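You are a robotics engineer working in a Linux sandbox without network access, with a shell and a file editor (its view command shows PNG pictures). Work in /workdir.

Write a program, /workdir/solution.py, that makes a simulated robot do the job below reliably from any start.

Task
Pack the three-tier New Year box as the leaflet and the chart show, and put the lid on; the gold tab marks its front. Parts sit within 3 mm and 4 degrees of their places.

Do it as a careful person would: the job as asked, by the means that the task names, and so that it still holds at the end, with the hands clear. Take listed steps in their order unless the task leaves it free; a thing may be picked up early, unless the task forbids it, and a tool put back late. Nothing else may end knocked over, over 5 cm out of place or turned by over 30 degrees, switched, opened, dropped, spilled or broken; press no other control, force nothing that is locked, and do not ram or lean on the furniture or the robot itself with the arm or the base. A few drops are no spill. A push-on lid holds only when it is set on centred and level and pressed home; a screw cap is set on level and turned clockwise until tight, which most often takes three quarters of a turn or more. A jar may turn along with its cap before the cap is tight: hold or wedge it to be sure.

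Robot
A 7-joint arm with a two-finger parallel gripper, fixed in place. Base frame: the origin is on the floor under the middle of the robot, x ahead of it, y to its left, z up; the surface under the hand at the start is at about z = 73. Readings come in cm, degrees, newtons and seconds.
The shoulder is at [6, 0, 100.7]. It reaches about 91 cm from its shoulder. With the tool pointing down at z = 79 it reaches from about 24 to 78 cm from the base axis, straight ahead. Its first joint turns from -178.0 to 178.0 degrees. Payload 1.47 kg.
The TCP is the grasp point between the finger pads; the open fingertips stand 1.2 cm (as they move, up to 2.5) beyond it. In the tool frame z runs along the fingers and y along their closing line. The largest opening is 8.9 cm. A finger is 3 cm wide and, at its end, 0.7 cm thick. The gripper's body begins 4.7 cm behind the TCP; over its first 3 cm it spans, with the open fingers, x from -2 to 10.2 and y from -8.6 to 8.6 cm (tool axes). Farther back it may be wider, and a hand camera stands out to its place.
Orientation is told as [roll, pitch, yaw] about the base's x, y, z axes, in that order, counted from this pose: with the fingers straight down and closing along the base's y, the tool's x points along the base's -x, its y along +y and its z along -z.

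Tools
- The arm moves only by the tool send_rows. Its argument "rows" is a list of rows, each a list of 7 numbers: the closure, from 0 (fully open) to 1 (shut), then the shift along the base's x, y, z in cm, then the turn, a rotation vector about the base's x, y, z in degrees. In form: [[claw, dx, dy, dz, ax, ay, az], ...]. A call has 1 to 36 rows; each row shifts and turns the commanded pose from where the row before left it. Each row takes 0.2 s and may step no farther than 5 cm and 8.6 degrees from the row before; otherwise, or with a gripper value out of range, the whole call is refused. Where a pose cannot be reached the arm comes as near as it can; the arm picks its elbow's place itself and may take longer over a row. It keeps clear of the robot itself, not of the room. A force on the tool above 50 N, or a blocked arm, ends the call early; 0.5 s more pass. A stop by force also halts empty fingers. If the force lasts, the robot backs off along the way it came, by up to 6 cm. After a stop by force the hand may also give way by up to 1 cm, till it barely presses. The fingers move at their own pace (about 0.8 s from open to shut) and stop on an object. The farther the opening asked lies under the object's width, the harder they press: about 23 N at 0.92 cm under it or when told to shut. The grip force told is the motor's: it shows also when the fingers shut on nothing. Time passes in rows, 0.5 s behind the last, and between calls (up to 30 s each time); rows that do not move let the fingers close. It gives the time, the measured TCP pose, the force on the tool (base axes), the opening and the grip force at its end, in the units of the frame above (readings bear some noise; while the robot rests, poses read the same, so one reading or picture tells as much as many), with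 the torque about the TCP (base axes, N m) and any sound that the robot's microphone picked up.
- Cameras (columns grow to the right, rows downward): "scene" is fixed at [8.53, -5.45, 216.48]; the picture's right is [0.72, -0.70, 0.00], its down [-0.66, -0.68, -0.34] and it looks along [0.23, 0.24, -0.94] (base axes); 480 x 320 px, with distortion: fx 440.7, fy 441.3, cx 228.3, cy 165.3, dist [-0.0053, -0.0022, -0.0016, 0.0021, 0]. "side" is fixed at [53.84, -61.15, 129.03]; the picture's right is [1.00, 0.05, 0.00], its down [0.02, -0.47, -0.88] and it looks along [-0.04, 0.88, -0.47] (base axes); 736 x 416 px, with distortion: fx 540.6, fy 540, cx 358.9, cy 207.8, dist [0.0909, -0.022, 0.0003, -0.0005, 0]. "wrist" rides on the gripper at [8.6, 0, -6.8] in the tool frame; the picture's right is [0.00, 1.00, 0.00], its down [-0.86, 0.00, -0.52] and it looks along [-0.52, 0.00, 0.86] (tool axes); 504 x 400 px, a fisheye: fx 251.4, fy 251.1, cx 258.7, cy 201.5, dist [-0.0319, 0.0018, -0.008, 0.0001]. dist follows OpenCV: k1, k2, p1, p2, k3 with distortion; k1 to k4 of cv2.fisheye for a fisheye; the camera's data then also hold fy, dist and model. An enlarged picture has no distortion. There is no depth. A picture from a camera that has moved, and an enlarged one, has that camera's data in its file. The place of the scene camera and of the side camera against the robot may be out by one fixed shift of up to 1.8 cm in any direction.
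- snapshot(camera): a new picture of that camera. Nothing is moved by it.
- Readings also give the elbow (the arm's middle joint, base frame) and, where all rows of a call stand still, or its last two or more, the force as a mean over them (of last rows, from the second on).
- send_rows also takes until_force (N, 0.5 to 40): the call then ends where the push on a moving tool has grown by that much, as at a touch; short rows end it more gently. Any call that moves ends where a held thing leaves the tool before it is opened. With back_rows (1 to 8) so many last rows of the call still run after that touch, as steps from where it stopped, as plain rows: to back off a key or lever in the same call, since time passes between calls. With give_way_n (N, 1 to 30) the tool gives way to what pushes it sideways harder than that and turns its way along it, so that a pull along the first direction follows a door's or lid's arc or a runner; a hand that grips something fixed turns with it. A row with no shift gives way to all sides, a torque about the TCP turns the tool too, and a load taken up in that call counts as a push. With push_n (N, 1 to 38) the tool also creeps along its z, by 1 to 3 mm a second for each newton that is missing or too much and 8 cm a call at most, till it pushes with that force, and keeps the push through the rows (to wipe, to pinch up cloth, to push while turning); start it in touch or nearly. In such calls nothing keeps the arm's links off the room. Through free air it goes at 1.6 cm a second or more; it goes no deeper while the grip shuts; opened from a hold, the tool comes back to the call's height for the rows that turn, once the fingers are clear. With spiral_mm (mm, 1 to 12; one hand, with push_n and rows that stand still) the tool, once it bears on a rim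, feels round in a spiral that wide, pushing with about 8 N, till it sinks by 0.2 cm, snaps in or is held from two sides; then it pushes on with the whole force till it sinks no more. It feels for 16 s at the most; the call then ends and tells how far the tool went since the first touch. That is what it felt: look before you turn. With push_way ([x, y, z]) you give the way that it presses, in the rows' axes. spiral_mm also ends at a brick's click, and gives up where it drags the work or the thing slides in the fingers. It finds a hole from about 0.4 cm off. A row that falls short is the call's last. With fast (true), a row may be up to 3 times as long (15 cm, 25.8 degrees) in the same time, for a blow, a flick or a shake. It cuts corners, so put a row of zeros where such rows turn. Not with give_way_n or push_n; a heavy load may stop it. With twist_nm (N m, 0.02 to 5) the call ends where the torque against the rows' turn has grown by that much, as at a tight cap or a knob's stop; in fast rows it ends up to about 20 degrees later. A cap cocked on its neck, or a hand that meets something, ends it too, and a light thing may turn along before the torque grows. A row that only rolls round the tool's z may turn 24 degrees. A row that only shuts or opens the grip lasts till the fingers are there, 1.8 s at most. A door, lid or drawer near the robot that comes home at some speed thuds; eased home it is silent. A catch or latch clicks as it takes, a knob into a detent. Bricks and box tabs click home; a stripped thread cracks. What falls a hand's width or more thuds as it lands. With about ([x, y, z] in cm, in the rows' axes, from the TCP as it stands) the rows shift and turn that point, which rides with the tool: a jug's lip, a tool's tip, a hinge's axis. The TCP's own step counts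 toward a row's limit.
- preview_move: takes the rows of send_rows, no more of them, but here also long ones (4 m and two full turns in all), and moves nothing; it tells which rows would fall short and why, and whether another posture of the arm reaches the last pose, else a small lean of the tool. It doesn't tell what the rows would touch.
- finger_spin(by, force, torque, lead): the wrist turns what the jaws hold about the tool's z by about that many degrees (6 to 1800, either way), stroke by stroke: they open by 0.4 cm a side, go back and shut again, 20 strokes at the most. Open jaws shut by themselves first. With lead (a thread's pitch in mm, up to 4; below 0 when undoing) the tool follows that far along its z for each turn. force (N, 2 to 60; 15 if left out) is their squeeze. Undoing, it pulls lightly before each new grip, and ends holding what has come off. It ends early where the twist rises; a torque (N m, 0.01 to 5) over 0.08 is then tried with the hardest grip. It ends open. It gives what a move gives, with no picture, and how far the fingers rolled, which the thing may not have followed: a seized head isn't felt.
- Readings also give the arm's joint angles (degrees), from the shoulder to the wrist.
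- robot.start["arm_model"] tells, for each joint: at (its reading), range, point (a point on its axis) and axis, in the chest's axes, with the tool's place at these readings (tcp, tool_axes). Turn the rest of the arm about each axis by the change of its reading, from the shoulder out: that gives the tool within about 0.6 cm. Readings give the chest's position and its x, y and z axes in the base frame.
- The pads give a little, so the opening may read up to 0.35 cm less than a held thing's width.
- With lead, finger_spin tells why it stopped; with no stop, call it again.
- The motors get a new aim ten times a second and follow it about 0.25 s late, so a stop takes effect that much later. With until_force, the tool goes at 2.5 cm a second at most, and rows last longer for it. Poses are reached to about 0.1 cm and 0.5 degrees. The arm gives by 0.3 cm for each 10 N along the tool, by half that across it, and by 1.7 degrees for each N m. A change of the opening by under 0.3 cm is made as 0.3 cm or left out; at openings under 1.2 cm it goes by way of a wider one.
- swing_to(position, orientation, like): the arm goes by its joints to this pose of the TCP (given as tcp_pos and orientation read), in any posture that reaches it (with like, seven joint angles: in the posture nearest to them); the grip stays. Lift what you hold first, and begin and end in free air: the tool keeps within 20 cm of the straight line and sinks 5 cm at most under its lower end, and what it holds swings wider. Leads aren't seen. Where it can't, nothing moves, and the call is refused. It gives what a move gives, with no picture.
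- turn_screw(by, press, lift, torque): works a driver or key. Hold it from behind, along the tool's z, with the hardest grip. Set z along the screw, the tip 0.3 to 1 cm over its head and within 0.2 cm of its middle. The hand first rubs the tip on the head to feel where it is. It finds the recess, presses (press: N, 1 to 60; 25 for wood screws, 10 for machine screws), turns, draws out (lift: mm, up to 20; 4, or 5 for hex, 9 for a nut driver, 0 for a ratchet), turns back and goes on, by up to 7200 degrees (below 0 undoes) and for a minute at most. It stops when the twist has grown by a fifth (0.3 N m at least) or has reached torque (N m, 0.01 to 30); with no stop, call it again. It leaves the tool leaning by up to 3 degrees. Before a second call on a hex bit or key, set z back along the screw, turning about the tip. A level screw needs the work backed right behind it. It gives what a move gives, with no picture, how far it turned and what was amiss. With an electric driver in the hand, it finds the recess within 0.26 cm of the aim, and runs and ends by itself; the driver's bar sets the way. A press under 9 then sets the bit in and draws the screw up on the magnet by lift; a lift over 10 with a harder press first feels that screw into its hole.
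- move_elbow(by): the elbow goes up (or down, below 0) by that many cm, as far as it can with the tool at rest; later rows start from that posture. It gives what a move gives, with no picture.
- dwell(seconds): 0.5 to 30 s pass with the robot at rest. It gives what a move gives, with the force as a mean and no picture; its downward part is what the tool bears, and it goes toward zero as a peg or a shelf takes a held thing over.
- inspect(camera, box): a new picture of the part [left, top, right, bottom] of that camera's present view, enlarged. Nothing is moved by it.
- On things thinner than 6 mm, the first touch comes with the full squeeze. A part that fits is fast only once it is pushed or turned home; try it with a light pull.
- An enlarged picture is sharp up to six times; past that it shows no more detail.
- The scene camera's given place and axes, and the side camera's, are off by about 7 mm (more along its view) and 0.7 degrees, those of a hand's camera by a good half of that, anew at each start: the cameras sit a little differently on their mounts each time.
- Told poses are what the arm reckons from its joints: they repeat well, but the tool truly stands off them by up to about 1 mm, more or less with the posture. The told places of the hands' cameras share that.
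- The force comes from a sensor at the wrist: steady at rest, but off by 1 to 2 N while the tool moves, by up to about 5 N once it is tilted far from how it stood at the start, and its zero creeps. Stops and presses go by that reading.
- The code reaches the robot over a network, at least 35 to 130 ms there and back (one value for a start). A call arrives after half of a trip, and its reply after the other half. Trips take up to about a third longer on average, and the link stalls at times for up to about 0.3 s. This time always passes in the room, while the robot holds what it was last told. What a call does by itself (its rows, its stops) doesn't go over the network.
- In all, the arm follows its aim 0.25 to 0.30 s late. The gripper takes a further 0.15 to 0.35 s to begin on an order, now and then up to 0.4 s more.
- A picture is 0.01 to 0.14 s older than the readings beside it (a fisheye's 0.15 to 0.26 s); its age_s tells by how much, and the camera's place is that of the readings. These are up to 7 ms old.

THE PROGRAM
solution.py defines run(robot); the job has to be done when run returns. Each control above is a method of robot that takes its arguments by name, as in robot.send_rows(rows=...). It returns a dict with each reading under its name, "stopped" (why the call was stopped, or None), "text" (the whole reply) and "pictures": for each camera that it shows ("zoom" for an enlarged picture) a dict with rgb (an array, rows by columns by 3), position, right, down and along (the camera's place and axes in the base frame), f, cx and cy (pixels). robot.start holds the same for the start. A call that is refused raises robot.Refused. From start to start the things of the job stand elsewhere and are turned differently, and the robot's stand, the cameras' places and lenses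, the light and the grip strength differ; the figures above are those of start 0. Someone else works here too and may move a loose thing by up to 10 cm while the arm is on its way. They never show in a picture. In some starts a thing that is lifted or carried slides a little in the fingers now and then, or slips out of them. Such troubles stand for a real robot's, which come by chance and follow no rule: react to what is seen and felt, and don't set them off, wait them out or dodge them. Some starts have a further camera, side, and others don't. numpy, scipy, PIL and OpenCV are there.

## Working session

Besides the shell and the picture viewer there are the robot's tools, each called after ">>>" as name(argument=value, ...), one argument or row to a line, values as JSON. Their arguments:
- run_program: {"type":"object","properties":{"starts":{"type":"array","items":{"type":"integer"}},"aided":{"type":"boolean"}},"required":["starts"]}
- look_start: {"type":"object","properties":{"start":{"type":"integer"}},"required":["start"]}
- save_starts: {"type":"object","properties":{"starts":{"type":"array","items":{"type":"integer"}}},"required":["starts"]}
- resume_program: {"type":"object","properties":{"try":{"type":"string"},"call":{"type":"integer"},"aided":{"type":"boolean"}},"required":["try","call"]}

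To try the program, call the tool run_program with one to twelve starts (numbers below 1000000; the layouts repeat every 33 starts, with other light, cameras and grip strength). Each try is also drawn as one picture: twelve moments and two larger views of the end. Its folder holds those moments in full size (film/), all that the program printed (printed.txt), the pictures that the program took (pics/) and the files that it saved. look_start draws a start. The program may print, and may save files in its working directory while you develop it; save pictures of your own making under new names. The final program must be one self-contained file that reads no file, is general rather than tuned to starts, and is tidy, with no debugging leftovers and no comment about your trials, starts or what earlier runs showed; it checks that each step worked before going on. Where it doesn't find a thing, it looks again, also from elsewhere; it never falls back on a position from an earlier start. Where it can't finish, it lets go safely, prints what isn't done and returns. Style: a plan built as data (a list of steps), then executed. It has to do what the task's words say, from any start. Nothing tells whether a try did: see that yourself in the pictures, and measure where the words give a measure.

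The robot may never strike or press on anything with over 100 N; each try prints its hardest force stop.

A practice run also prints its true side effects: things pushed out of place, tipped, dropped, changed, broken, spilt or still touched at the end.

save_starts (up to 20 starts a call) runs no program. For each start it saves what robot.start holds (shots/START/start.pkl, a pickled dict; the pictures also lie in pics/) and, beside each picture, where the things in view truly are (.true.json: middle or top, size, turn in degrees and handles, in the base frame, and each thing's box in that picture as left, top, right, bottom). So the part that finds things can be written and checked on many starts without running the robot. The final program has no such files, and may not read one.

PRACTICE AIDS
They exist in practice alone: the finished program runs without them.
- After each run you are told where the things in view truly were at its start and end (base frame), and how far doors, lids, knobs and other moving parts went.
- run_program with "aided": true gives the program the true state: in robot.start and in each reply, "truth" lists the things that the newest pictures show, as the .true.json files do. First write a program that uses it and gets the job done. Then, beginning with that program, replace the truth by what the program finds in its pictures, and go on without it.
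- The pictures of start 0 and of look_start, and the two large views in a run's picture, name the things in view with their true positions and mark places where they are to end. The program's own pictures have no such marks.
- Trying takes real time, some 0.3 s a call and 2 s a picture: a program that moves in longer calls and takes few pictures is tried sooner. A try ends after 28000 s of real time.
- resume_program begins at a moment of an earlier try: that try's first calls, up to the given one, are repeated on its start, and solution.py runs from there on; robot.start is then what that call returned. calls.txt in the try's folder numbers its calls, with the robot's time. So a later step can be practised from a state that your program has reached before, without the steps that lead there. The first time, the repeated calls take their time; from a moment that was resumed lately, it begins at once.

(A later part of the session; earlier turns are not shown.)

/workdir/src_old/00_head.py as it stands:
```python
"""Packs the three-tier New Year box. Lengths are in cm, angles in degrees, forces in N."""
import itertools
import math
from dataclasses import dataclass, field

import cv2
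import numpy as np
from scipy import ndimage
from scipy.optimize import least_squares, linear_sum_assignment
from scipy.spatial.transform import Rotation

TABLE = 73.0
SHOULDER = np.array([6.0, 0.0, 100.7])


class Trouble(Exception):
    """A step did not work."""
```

View /workdir/view/m.png

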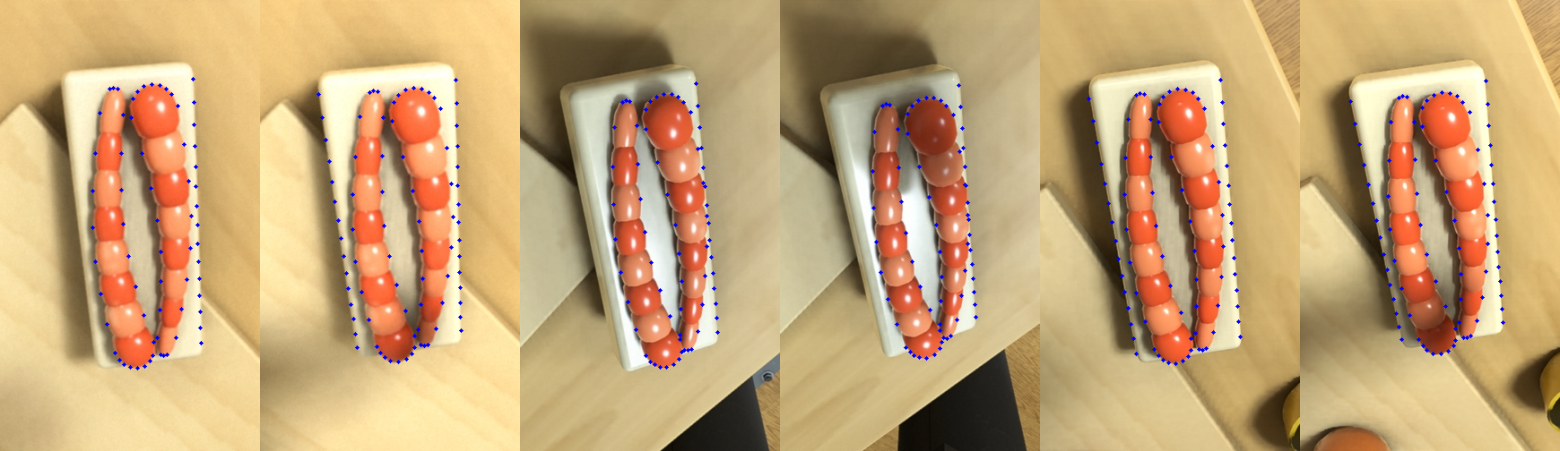

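```bash
cd /workdir && ls -la . src dev runs | head -120 && wc -l src/*.py && cat src/00_head.py src/10_geometry.py src/20_arm.py
```

```text
.:
total 80
drwxr-xr-x 11 agent agent  4096 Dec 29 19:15 .
drwxr-xr-x 22 root  root   4096 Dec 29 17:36 ..
drwxr-xr-x  2 agent agent  4096 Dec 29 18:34 __pycache__
drwxr-xr-x  2 agent agent  4096 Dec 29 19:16 dev
drwxr-xr-x  2 agent agent  4096 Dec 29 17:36 pics
drwxr-xr-x 47 agent agent  4096 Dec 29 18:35 runs
drwxr-xr-x 25 agent agent  4096 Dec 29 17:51 shots
-rw-r--r--  1 agent agent 35002 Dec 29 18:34 solution.py
drwxr-xr-x  2 agent agent  4096 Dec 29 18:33 src
drwxr-xr-x  2 agent agent  4096 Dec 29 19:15 src_old
drwxr-xr-x  3 agent agent  4096 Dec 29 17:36 start0
drwxr-xr-x  2 agent agent  4096 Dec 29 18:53 view

dev:
total 172
drwxr-xr-x  2 agent agent 4096 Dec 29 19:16 .
drwxr-xr-x 11 agent agent 4096 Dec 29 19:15 ..
-rwxr-xr-x  1 agent agent  208 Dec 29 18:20 build.sh
-rw-r--r--  1 agent agent  925 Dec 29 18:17 data.py
-rw-r--r--  1 agent agent 5927 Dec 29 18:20 exp_phys.py
-rw-r--r--  1 agent agent 8561 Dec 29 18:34 exp_phys2.py
-rw-r--r--  1 agent agent  627 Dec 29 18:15 exp_survey.py
-rw-r--r--  1 agent agent 1481 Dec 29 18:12 harness.py
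-rw-r--r--  1 agent agent 3290 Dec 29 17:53 lib0.py
-rw-r--r--  1 agent agent 2733 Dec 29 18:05 meas.py
-rw-r--r--  1 agent agent 1510 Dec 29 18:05 meas2.py
-rw-r--r--  1 agent agent 1828 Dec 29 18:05 meas3.py
-rw-r--r--  1 agent agent  428 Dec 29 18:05 meas4.py
-rw-r--r--  1 agent agent  928 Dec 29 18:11 meas5.py
-rw-r--r--  1 agent agent  776 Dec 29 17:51 mont.py
-rw-r--r--  1 agent agent  462 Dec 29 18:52 mos.py
-rw-r--r--  1 agent agent 1800 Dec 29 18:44 off.py
-rw-r--r--  1 agent agent  459 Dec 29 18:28 show.py
-rw-r--r--  1 agent agent 1047 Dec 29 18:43 slips.py
-rw-r--r--  1 agent agent  662 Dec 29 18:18 t1.py
-rw-r--r--  1 agent agent 1996 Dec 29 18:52 t10.py
-rw-r--r--  1 agent agent 2409 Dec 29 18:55 t11.py
-rw-r--r--  1 agent agent  722 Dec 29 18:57 t12.py
-rw-r--r--  1 agent agent  430 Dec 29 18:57 t13.py
-rw-r--r--  1 agent agent 3192 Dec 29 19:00 t14.py
-rw-r--r--  1 agent agent 1197 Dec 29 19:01 t15.py
-rw-r--r--  1 agent agent  316 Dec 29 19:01 t16.py
-rw-r--r--  1 agent agent 1029 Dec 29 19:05 t17.py
-rw-r--r--  1 agent agent 1290 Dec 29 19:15 t18.py
-rw-r--r--  1 agent agent 1167 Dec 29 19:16 t19.py
-rw-r--r--  1 agent agent 1156 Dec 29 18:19 t2.py
-rw-r--r--  1 agent agent 1183 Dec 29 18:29 t3.py
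-rw-r--r--  1 agent agent 2561 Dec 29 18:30 t4.py
-rw-r--r--  1 agent agent  721 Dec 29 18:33 t5.py
-rw-r--r--  1 agent agent  444 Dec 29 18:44 t6.py
-rw-r--r--  1 agent agent  380 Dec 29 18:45 t7.py
-rw-r--r--  1 agent agent 1872 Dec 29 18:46 t8.py
-rw-r--r--  1 agent agent  728 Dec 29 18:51 t9.py
-rw-r--r--  1 agent agent  557 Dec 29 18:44 trace.py
-rw-r--r--  1 agent agent  330 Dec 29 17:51 truth.py

runs:
total 188
drwxr-xr-x 47 agent agent 4096 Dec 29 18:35 .
drwxr-xr-x 11 agent agent 4096 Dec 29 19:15 ..
drwxr-xr-x  3 agent agent 4096 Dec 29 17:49 002_start1
drwxr-xr-x  4 agent agent 4096 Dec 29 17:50 003_start0
drwxr-xr-x  4 agent agent 4096 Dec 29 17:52 005_start0
drwxr-xr-x  4 agent agent 4096 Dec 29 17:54 006_start0
drwxr-xr-x  4 agent agent 4096 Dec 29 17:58 007_start0
drwxr-xr-x  4 agent agent 4096 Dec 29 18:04 008_start1
drwxr-xr-x  4 agent agent 4096 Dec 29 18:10 009_start1
drwxr-xr-x  4 agent agent 4096 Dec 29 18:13 010_start4
drwxr-xr-x  4 agent agent 4096 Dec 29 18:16 011_start0
drwxr-xr-x  4 agent agent 4096 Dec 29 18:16 011_start1
drwxr-xr-x  4 agent agent 4096 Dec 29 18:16 011_start10
drwxr-xr-x  4 agent agent 4096 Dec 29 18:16 011_start11
drwxr-xr-x  4 agent agent 4096 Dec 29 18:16 011_start2
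drwxr-xr-x  4 agent agent 4096 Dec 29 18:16 011_start3
drwxr-xr-x  4 agent agent 4096 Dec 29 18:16 011_start4
drwxr-xr-x  4 agent agent 4096 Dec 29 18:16 011_start5
drwxr-xr-x  4 agent agent 4096 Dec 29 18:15 011_start6
drwxr-xr-x  4 agent agent 4096 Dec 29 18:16 011_start7
drwxr-xr-x  4 agent agent 4096 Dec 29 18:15 011_start8
drwxr-xr-x  4 agent agent 4096 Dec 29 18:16 011_start9
drwxr-xr-x  4 agent agent 4096 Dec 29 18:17 012_start12
drwxr-xr-x  4 agent agent 4096 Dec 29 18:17 012_start13
drwxr-xr-x  4 agent agent 4096 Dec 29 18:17 012_start14
drwxr-xr-x  4 agent agent 4096 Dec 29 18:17 012_start15
drwxr-xr-x  4 agent agent 4096 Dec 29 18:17 012_start16
drwxr-xr-x  4 agent agent 4096 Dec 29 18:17 012_start17
drwxr-xr-x  4 agent agent 4096 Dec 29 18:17 012_start18
drwxr-xr-x  4 agent agent 4096 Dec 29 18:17 012_start19
drwxr-xr-x  4 agent agent 4096 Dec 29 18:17 012_start20
drwxr-xr-x  4 agent agent 4096 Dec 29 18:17 012_start21
drwxr-xr-x  4 agent agent 4096 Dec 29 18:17 012_start22
drwxr-xr-x  4 agent agent 4096 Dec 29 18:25 013_start1
drwxr-xr-x  4 agent agent 4096 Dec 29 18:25 013_start4
drwxr-xr-x  4 agent agent 4096 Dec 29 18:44 014_start0
drwxr-xr-x  4 agent agent 4096 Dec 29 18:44 014_start10
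drwxr-xr-x  4 agent agent 4096 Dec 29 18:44 014_start13
drwxr-xr-x  4 agent agent 4096 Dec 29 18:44 014_start14
drwxr-xr-x  4 agent agent 4096 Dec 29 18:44 014_start17
drwxr-xr-x  4 agent agent 4096 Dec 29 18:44 014_start2
drwxr-xr-x  4 agent agent 4096 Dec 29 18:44 014_start20
drwxr-xr-x  4 agent agent 4096 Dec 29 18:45 014_start22
drwxr-xr-x  4 agent agent 4096 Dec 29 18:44 014_start4
drwxr-xr-x  4 agent agent 4096 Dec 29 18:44 014_start5
drwxr-xr-x  4 agent agent 4096 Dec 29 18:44 014_start7
drwxr-xr-x  4 agent agent 4096 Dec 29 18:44 014_start8

src:
total 56
drwxr-xr-x  2 agent agent  4096 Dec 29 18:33 .
drwxr-xr-x 11 agent agent  4096 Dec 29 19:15 ..
-rw-r--r--  1 agent agent   447 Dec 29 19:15 00_head.py
-rw-r--r--  1 agent agent  2369 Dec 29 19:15 10_geometry.py
-rw-r--r--  1 agent agent  3089 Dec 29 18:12 20_arm.py
-rw-r--r--  1 agent agent  8087 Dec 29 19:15 30_camera.py
-rw-r--r--  1 agent agent  6243 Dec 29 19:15 35_edges.py
-rw-r--r--  1 agent agent 15268 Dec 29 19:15 40_parts.py
-rw-r--r--  1 agent agent  1996 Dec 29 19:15 50_room.py
   20 src/00_head.py
   87 src/10_geometry.py
   69 src/20_arm.py
  174 src/30_camera.py
  130 src/35_edges.py
  290 src/40_parts.py
   46 src/50_room.py
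  816 total
"""Packs the three-tier New Year box. Lengths are in cm, angles in degrees, forces in N."""
import copy
import itertools
import math
from dataclasses import dataclass

import cv2
import numpy as np
from scipy import ndimage
from scipy.optimize import least_squares, linear_sum_assignment
from scipy.spatial.transform import Rotation

TABLE = 73.0
SHOULDER = np.array([6.0, 0.0, 100.7])


class Trouble(Exception):
    """A step did not work."""


# ---------------------------------------------------------------- geometry

UP = np.array([0.0, 0.0, 1.0])
FINGERS_DOWN = np.diag([1.0, -1.0, -1.0])


def wrap(angle, period=360.0):
    return (angle + period / 2) % period - period / 2


def toward(angle):
    return np.array([math.cos(math.radians(angle)), math.sin(math.radians(angle)), 0.0])


def bearing(vector):
    return math.degrees(math.atan2(vector[1], vector[0]))


def turn(vector):
    return Rotation.from_rotvec(np.array(vector, float), degrees=True).as_matrix()


def turn_of(matrix):
    return Rotation.from_matrix(matrix).as_rotvec(degrees=True)


def frame(position=(0, 0, 0), axes=None, yaw=0.0):
    pose = np.eye(4)
    pose[:3, :3] = turn(UP * yaw) if axes is None else axes
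    pose[:3, 3] = position
    return pose


def carry(pose, points):
    return np.asarray(points, float) @ pose[:3, :3].T + pose[:3, 3]


def shifted(pose, shift):
    return frame(pose[:3, 3] + shift, pose[:3, :3])


def nudged(pose, step):
    """The pose moved by a shift and a turn, both in its own axes."""
    return pose @ frame(step[:3], turn(step[3:]))


def yaw_of(pose):
    return bearing(pose[:3, 0])


def tilt_of(pose):
    return math.degrees(math.acos(min(1.0, abs(pose[2, 2]))))


def apart(a, b):
    return math.hypot(a[0] - b[0], a[1] - b[1])


def hand_at(position, heading, lean=(0, 0, 0)):
    """A hand pose: its camera stands toward heading, and lean turns it from the vertical."""
    return frame(position, turn(lean) @ turn(UP * heading) @ FINGERS_DOWN)


def lean_toward(direction, angle):
    """The lean that swings the fingertips toward a direction."""
    return toward(direction - 90) * angle


def heading_and_lean(hand):
    axis = np.cross(-UP, hand[:3, 2])
    lean = axis / max(np.linalg.norm(axis), 1e-9) * tilt_of(hand)
    return bearing(turn(-lean) @ hand[:3, 0]), lean


def corners(low, high):
    return np.array(list(itertools.product(*zip(low, high))), float)


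def skin(blocks, spacing=0.6):
    """Points all over the faces of some blocks."""
    points = []
    for low, high in blocks:
        grid = np.stack(np.meshgrid(*[np.linspace(a, b, 2 + int(abs(b - a) / spacing)) for a, b in zip(low, high)]), -1)
        outer = np.ones(grid.shape[:3], bool)
        outer[1:-1, 1:-1, 1:-1] = False
        points.append(grid[outer])
    return np.concatenate(points)
# ---------------------------------------------------------------- arm

WIDEST = 8.88


def azimuth(position):
    return bearing(np.asarray(position) - SHOULDER)


def polar(hand):
    """Azimuth, radius, height, wrist roll and lean of a hand pose, as seen from the shoulder."""
    heading, lean = heading_and_lean(hand)
    angle = azimuth(hand[:3, 3])
    return np.r_[angle, apart(hand[:3, 3], SHOULDER), hand[2, 3], wrap(angle - heading), turn(-UP * angle) @ lean]


def from_polar(state):
    angle, radius, height, roll = state[:4]
    position = SHOULDER * [1, 1, 0] + toward(angle) * radius + UP * height
    return hand_at(position, angle - roll, turn(UP * angle) @ state[4:])


class Arm:
    """Moves the hand and keeps its latest readings."""

    def __init__(self, robot):
        self.robot = robot
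        self.claw = 0.0
        self.read(robot.start)

    def read(self, reply):
        axes = Rotation.from_euler("xyz", reply["orientation"], degrees=True).as_matrix()
        self.pose = frame(reply["tcp_pos"], axes @ np.diag([-1.0, 1.0, -1.0]))
        self.gap = reply["finger_gap"]
        self.force = np.array(reply["contact_force"], float)
        self.moment = np.array(reply["moment"], float)
        self.joints = reply["joint angles"]
        self.stopped = reply["stopped"]

    def follow(self, poses, rest=1, **options):
        """Goes through the poses, a row for each. Tells whether it got through unstopped."""
        rows, last = [], self.pose
        for pose in list(poses) + [poses[-1]] * rest:
            step = np.r_[pose[:3, 3] - last[:3, 3], turn_of(pose[:3, :3] @ last[:3, :3].T)]
            pieces = max(1, math.ceil(np.linalg.norm(step[:3]) / 4.9), math.ceil(np.linalg.norm(step[3:]) / 8.5))
            rows += [[self.claw] + [float(v) for v in step / pieces]] * pieces
            last = pose
        for first in range(0, len(rows), 36):
            self.read(self.robot.send_rows(rows=rows[first:first + 36], **options))
            if self.stopped:
                return False
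        return True

    def line(self, goal, pace=3.0, start=None):
        """Poses on the straight way to the goal, pace apart."""
        start = self.pose if start is None else start
        shift, spin = goal[:3, 3] - start[:3, 3], turn_of(goal[:3, :3] @ start[:3, :3].T)
        count = max(1, math.ceil(np.linalg.norm(shift) / pace), math.ceil(np.linalg.norm(spin) / min(8.0, 5 * pace)))
        return [frame(start[:3, 3] + shift * k / count, turn(spin * k / count) @ start[:3, :3]) for k in range(1, count + 1)]

    def arc(self, goal, pace=4.0, start=None):
        """Poses on a way round the shoulder that keeps the wrist off its stop."""
        a, b = polar(self.pose if start is None else start), polar(goal)
        length = math.hypot(math.radians(b[0] - a[0]) * max(a[1], b[1]), *(b[1:3] - a[1:3]))
        spin = abs(b[0] - b[3] - a[0] + a[3]) + np.linalg.norm(b[4:] - a[4:])
        count = max(1, math.ceil(length / pace), math.ceil(spin / 8.0))
        return [from_polar(a + (b - a) * k / count) for k in range(1, count + 1)]
```

```bash
cd /workdir && cat src/30_camera.py src/35_edges.py
```

```text
# ---------------------------------------------------------------- pictures


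def fingertip(gap):
    """How far the fingertips stand beyond the TCP at an opening."""
    return float(np.interp(gap, [0.0, 2.0, 3.5, 4.9, 6.5, 7.8, WIDEST], [2.5, 2.48, 2.4, 2.25, 1.95, 1.6, 1.2]))


def finger_blocks(gap):
    """Pad, back rib and knuckle of each finger, as opposite corners in the hand's axes."""
    tip, half = fingertip(gap), gap / 2
    blocks = [((-1.6, half, tip - 4.1), (1.6, half + 0.7, tip)),
              ((-0.8, half + 0.7, tip - 4.4), (0.8, half + 1.4, tip - 0.85)),
              ((-1.7, half, -7.0), (1.7, half + 4.2, tip - 4.3))]
    return [(np.multiply(low, (1, side, 1)), np.multiply(high, (1, side, 1))) for low, high in blocks for side in (1, -1)]


class View:
    """A picture of the hand camera, with the place that it was taken from."""

    def __init__(self, picture, hand, gap, camera):
        self.rgb = picture["rgb"].astype(np.float32)
        self.focus = np.array([picture["f"], picture.get("fy", picture["f"])])
        self.middle = np.array([picture["cx"], picture["cy"]])
        self.bend = picture["dist"] if picture.get("model") == "fisheye" else None
        self.axes = hand[:3, :3].T @ np.c_[picture["right"], picture["down"], picture["along"]]
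        self.hand, self.gap, self.camera = hand, gap, camera
        self.clear = self.outside_hand()

    @property
    def pose(self):
        return self.hand @ frame(self.camera.seat + self.camera.error[:3], turn(self.camera.error[3:]) @ self.axes)

    @property
    def eye(self):
        return self.pose[:3, 3]

    def project(self, points):
        pose = self.pose
        local = (np.asarray(points, float) - pose[:3, 3]) @ pose[:3, :3]
        if self.bend is None:
            return local[..., :2] / np.maximum(local[..., 2:], 0.3) * self.focus + self.middle
        across = np.maximum(np.linalg.norm(local[..., :2], axis=-1, keepdims=True), 1e-9)
        angle = np.minimum(np.arctan2(across, local[..., 2:]), 1.3)
        bent = angle * np.polyval(np.r_[self.bend[::-1], 1.0], angle ** 2)
        return local[..., :2] / across * bent * self.focus + self.middle

    def outline(self, points):
        """The pixels that a convex body covers."""
        mask = np.zeros(self.rgb.shape[:2], np.uint8)
        hull = cv2.convexHull(np.clip(self.project(points), -3000, 3000).round().astype(np.int32))
        return cv2.fillConvexPoly(mask, hull, 1) > 0

    def outside_hand(self):
        """The pixels that show the room, not the hand or the lens's dark edge."""
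        clear = np.ones(self.rgb.shape[:2], bool)
        for low, high in finger_blocks(self.gap):
            low, high = np.minimum(low, high) - 0.25, np.maximum(low, high) + 0.25
            clear &= ~self.outline(carry(self.hand, corners(low, high)))
        if self.bend is not None:
            rows, columns = np.indices(clear.shape)
            clear &= (np.hypot(columns - self.middle[0], rows - self.middle[1]) < 0.93 * self.focus[0]) & (rows < 360)
        return clear

    def without(self, points):
        """This view less the pixels that a convex body covers."""
        view = copy.copy(self)
        view.clear = self.clear & ~self.outline(points)
        return view

    def read(self, pixels, layer):
        shape = pixels.shape[:-1]
        pixels = pixels.reshape(-1, shape[-1], 2).astype(np.float32)
        values = cv2.remap(layer, pixels[..., 0], pixels[..., 1], cv2.INTER_LINEAR)
        return values.reshape(shape + layer.shape[2:])

    def logs(self, points):
        """The log colours that this view shows at some points."""
        return np.log(self.read(self.project(points), self.rgb) + 10)


class Camera:
    """The hand camera and what is known of its seat on the hand."""

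    def __init__(self, robot, arm):
        self.robot, self.arm = robot, arm
        picture = robot.start["pictures"]["wrist"]
        self.seat = carry(np.linalg.inv(arm.pose), picture["position"])
        self.error = np.zeros(6)
        self.first = View(picture, arm.pose, arm.gap, self)

    def wide(self):
        return View(self.robot.snapshot(camera="wrist")["pictures"]["wrist"], self.arm.pose, self.arm.gap, self)

    def close(self, points):
        """An enlarged picture round the points."""
        in_hand = carry(np.linalg.inv(self.arm.pose), points)
        pixels = self.first.project(carry(self.first.hand, in_hand))
        limits = np.array(self.first.rgb.shape[1::-1])
        half = np.clip(np.ptp(pixels, axis=0).max() / 2, 40, limits.min() / 2 - 1)
        middle = np.clip((pixels.min(0) + pixels.max(0)) / 2, half, limits - half - 1)
        box = [int(v) for v in np.r_[middle - half, middle + half]]
        return View(self.robot.inspect(camera="wrist", box=box)["pictures"]["zoom"], self.arm.pose, self.arm.gap, self)


class Sheet:
    """A square of a plane, in cells, that pictures are laid out on."""

    def __init__(self, pose, half, cell):
        steps = np.arange(-round(half / cell), round(half / cell) + 1) * cell
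        x, y = np.meshgrid(steps, steps)
        self.cell, self.points = cell, carry(pose, np.stack([x, y, 0 * x], -1))
        self.pose, self.half = pose, steps[-1]

    def distance_from(self, position):
        return np.linalg.norm(self.points[..., :2] - position[:2], axis=-1)

    def laid_out(self, views):
        """The log colours of the views on this sheet, each cell mostly from the view that looks straightest at it."""
        total, weights = np.zeros(self.points.shape), np.zeros(self.points.shape[:2])
        for view in views:
            pixels, rays = view.project(self.points), self.points - view.eye
            inside = view.read(pixels, cv2.distanceTransform(view.clear.astype(np.uint8), cv2.DIST_L2, 3))
            weight = (np.abs(rays @ self.pose[:3, 2]) / np.linalg.norm(rays, axis=-1)) ** 24 * np.minimum(inside / 8, 1)
            total += weight[..., None] * np.log(view.read(pixels, view.rgb) + 10)
            weights += weight
        unseen = weights < 1e-12
        nearest = tuple(ndimage.distance_transform_edt(unseen, return_distances=False, return_indices=True))
        return (total / np.maximum(weights, 1e-12)[..., None]).astype(np.float32)[nearest]

    def best_places(self, layers, stencil, yaws, allowed, count=1, spacing=4.0):
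        """Scores and poses of the allowed places where a stencil matches the layers best."""
        grid = Sheet(frame(), min(11.0, self.half), self.cell).points
        scores = []
        for yaw in yaws:
            local = grid @ turn(UP * yaw)
            weights = stencil(local[..., 0], local[..., 1])
            scores.append(sum(filtered(layer, weight) for layer, weight in zip(layers, weights)))
        best, places = np.where(allowed, np.max(scores, axis=0), -np.inf), []
        for _ in range(count):
            row, column = np.unravel_index(best.argmax(), best.shape)
            yaw = yaws[int(np.argmax([score[row, column] for score in scores]))]
            places.append((float(best[row, column]), frame(self.points[row, column], self.pose[:3, :3] @ turn(UP * yaw))))
            best[self.distance_from(self.points[row, column]) < spacing] = -np.inf
        return places


def filtered(layer, weights):
    return cv2.filter2D(layer, -1, np.float32(weights))


def mean_over(region):
    return region / region.sum()


def redness(logs):
    return logs[..., 0] - logs[..., 1]


def yellowness(logs):
    return logs[..., 1] - logs[..., 2]


def tones(logs):
    return np.stack([logs[..., 1], redness(logs), yellowness(logs)], -1)


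def slopes(logs, cell, blur):
    """The colour gradient's strength (0 to 1) and its direction, as cosine and sine of twice the angle."""
    smooth = tones(cv2.GaussianBlur(logs, (0, 0), blur / cell)) * np.float32([1.0, 1.5, 1.5])
    down, right = np.gradient(smooth, cell, axis=(0, 1))
    energy = (right ** 2 + down ** 2).sum(-1)
    parts = energy, (right ** 2 - down ** 2).sum(-1), 2 * (right * down).sum(-1)
    return [np.float32(part / (energy + 0.004 / blur ** 2)) for part in parts]
# ---------------------------------------------------------------- fitting edges

RED, PALE, GOLD = (1.0, -1.0, 0.0), (0.3, 0.5, 0.2), (0.5, 0.5, -1.0)


@dataclass
class Edge:
    """Points of an edge; the colour mix `rising` grows along `across`, or any colour changes there if it is None."""
    points: np.ndarray
    along: np.ndarray
    across: np.ndarray
    rising: tuple = None


def straight(start, end, across, rising, spacing=0.35):
    count = max(3, round(np.linalg.norm(np.subtract(end, start)) / spacing))
    along = np.subtract(end, start) / np.linalg.norm(np.subtract(end, start))
    return Edge(np.linspace(start, end, count), np.tile(along, (count, 1)), np.tile(across, (count, 1)), rising)


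def circle(radius, height, rising, angles=np.arange(0, 360, 6)):
    out = np.array([toward(angle) for angle in angles])
    return Edge(out * radius + UP * height, np.cross(UP, out), -out, rising)


def square(half, height, rising, inward=True):
    sides = [(toward(angle), toward(angle + 90)) for angle in (0, 90, 180, 270)]
    return [straight(out * half + UP * height - side * (half - 0.4), out * half + UP * height + side * (half - 0.4),
                     -out if inward else out, rising) for out, side in sides]


def silhouette(eye, middles, radii, bearings, rising):
    """For each ball, the point of its outline that lies toward a bearing."""
    rays = (eye - middles) / np.linalg.norm(eye - middles, axis=1, keepdims=True)
    along = np.cross(rays, [toward(angle) for angle in bearings])
    along /= np.linalg.norm(along, axis=1, keepdims=True)
    out = np.cross(along, rays)
    return Edge(middles + out * radii[:, None], along, -out, rising)


@dataclass
class Marks:
    """Where one view shows the edge points of a part."""
    view: View
    points: np.ndarray
    pixels: np.ndarray
    normals: np.ndarray
    spread: np.ndarray
    looked_for: int

    def misses(self, pose):
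        return ((self.view.project(carry(pose, self.points)) - self.pixels) * self.normals).sum(1) / self.spread


def trace(view, pose, edge, reach):
    """Looks across an edge, up to reach each way, for the step in the picture."""
    points = carry(pose, edge.points)
    pixels = view.project(points)
    along, across = (view.project(points + 0.02 * way @ pose[:3, :3].T) - pixels for way in (edge.along, edge.across))
    along /= np.maximum(np.linalg.norm(along, axis=1, keepdims=True), 1e-9)
    normals = along[:, ::-1] * [1, -1]
    normals *= np.where((normals * across).sum(1) < 0, -1, 1)[:, None]
    scale = view.focus[0] / np.linalg.norm(points - view.eye, axis=1)
    span = np.maximum(reach * scale, 2.0)
    steps = np.arange(-math.ceil(span.max()) - 4, math.ceil(span.max()) + 4.1, 0.5)
    lines = pixels[:, None] + normals[:, None] * steps[:, None]
    sideways = along[:, None] * np.clip(0.06 * scale, 0.7, 3.0)[:, None, None]
    colours = np.mean([view.read(lines + sideways * k, view.rgb) for k in (-1, -0.5, 0, 0.5, 1)], axis=0)
    change = 2 * ndimage.gaussian_filter1d(colours, 1.8, axis=1, order=1, mode="nearest")
    change = np.linalg.norm(change, axis=-1) / 1.7 if edge.rising is None else change @ edge.rising
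    peaks = (change > np.roll(change, 1, 1)) & (change >= np.roll(change, -1, 1)) & (np.abs(steps) <= span[:, None])
    best = np.where(peaks, change * np.exp(-0.5 * (steps / span[:, None]) ** 2), 0).argmax(1).clip(1, len(steps) - 2)
    rows = np.arange(len(points))
    before, peak, after = (change[rows, best + k] for k in (-1, 0, 1))
    offset = steps[best] + 0.25 * (after - before) / np.maximum(2 * peak - before - after, 1e-6)
    found = pixels + normals * offset[:, None]
    clear = view.clear.astype(np.float32)
    shown = view.read(pixels[None], clear)[0] > 0.99
    good = shown & peaks[rows, best] & (peak > 1.5) & (view.read(found[None], clear)[0] > 0.99)
    spread = np.hypot(0.3 + 2.0 / np.maximum(peak, 1.5), 0.012 * scale)
    return edge.points[good], found[good], normals[good], spread[good], int(shown.sum())


def marks(view, part, pose, reach):
    eye = carry(np.linalg.inv(pose), view.eye)
    *columns, looked_for = zip(*(trace(view, pose, edge, reach) for edge in part.edges(eye)))
    return Marks(view, *(np.concatenate(column) for column in columns), sum(looked_for))


def softened(misses, scale):
    """Residuals whose squares sum to a loss that lets outliers go."""
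    return np.sign(misses) * scale * np.sqrt(np.log1p((misses / scale) ** 2))


def fit(part, views, guess, freedom, reaches=(0.6, 0.3, 0.15, 0.08)):
    """The pose near a guess at which the part's edges lie on the pictures, and the share of them that do.

    freedom tells how far the guess may be out, in shift and turn along its own axes."""
    freedom = np.asarray(freedom, float)
    free, step = freedom > 0, np.zeros(6)

    def posed(values):
        step[free] = values * freedom[free]
        return nudged(guess, step)

    values = np.zeros(free.sum())
    for reach in reaches:
        found = [marks(view, part, posed(values), reach) for view in views]
        values = least_squares(
            lambda v: np.concatenate([softened(m.misses(posed(v)), 1.0 + 8 * reach) for m in found] + [3 * v]),
            values, max_nfev=12).x
    pose = posed(values)
    return pose, sum((np.abs(m.misses(pose)) < 2).sum() for m in found) / max(30, sum(m.looked_for for m in found))


def calibrate(camera, part, views):
    """Finds the camera's true seat, and with it the place of a level part whose height is known."""
    guess, values = part.pose, np.zeros(9)
    slack = np.array([2.0, 2.0, 5.0, 0.4, 0.4, 0.4, 0.6, 0.6, 0.6])

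    def misses(trial, found, scale):
        x, y, yaw, *error = trial * slack
        camera.error, part.pose = np.array(error), nudged(guess, [x, y, 0, 0, 0, yaw])
        return np.concatenate([softened(m.misses(part.pose), scale) for m in found] + [3 * trial])

    for reach in (0.9, 0.5, 0.25, 0.12, 0.08):
        found = [marks(view, part, part.pose, reach) for view in views]
        values = least_squares(misses, values, args=(found, 1.0 + 8 * reach), max_nfev=15).x
        misses(values, found, 1.0)
    return sum((np.abs(m.misses(part.pose)) < 2).sum() for m in found) / max(30, sum(m.looked_for for m in found))
```

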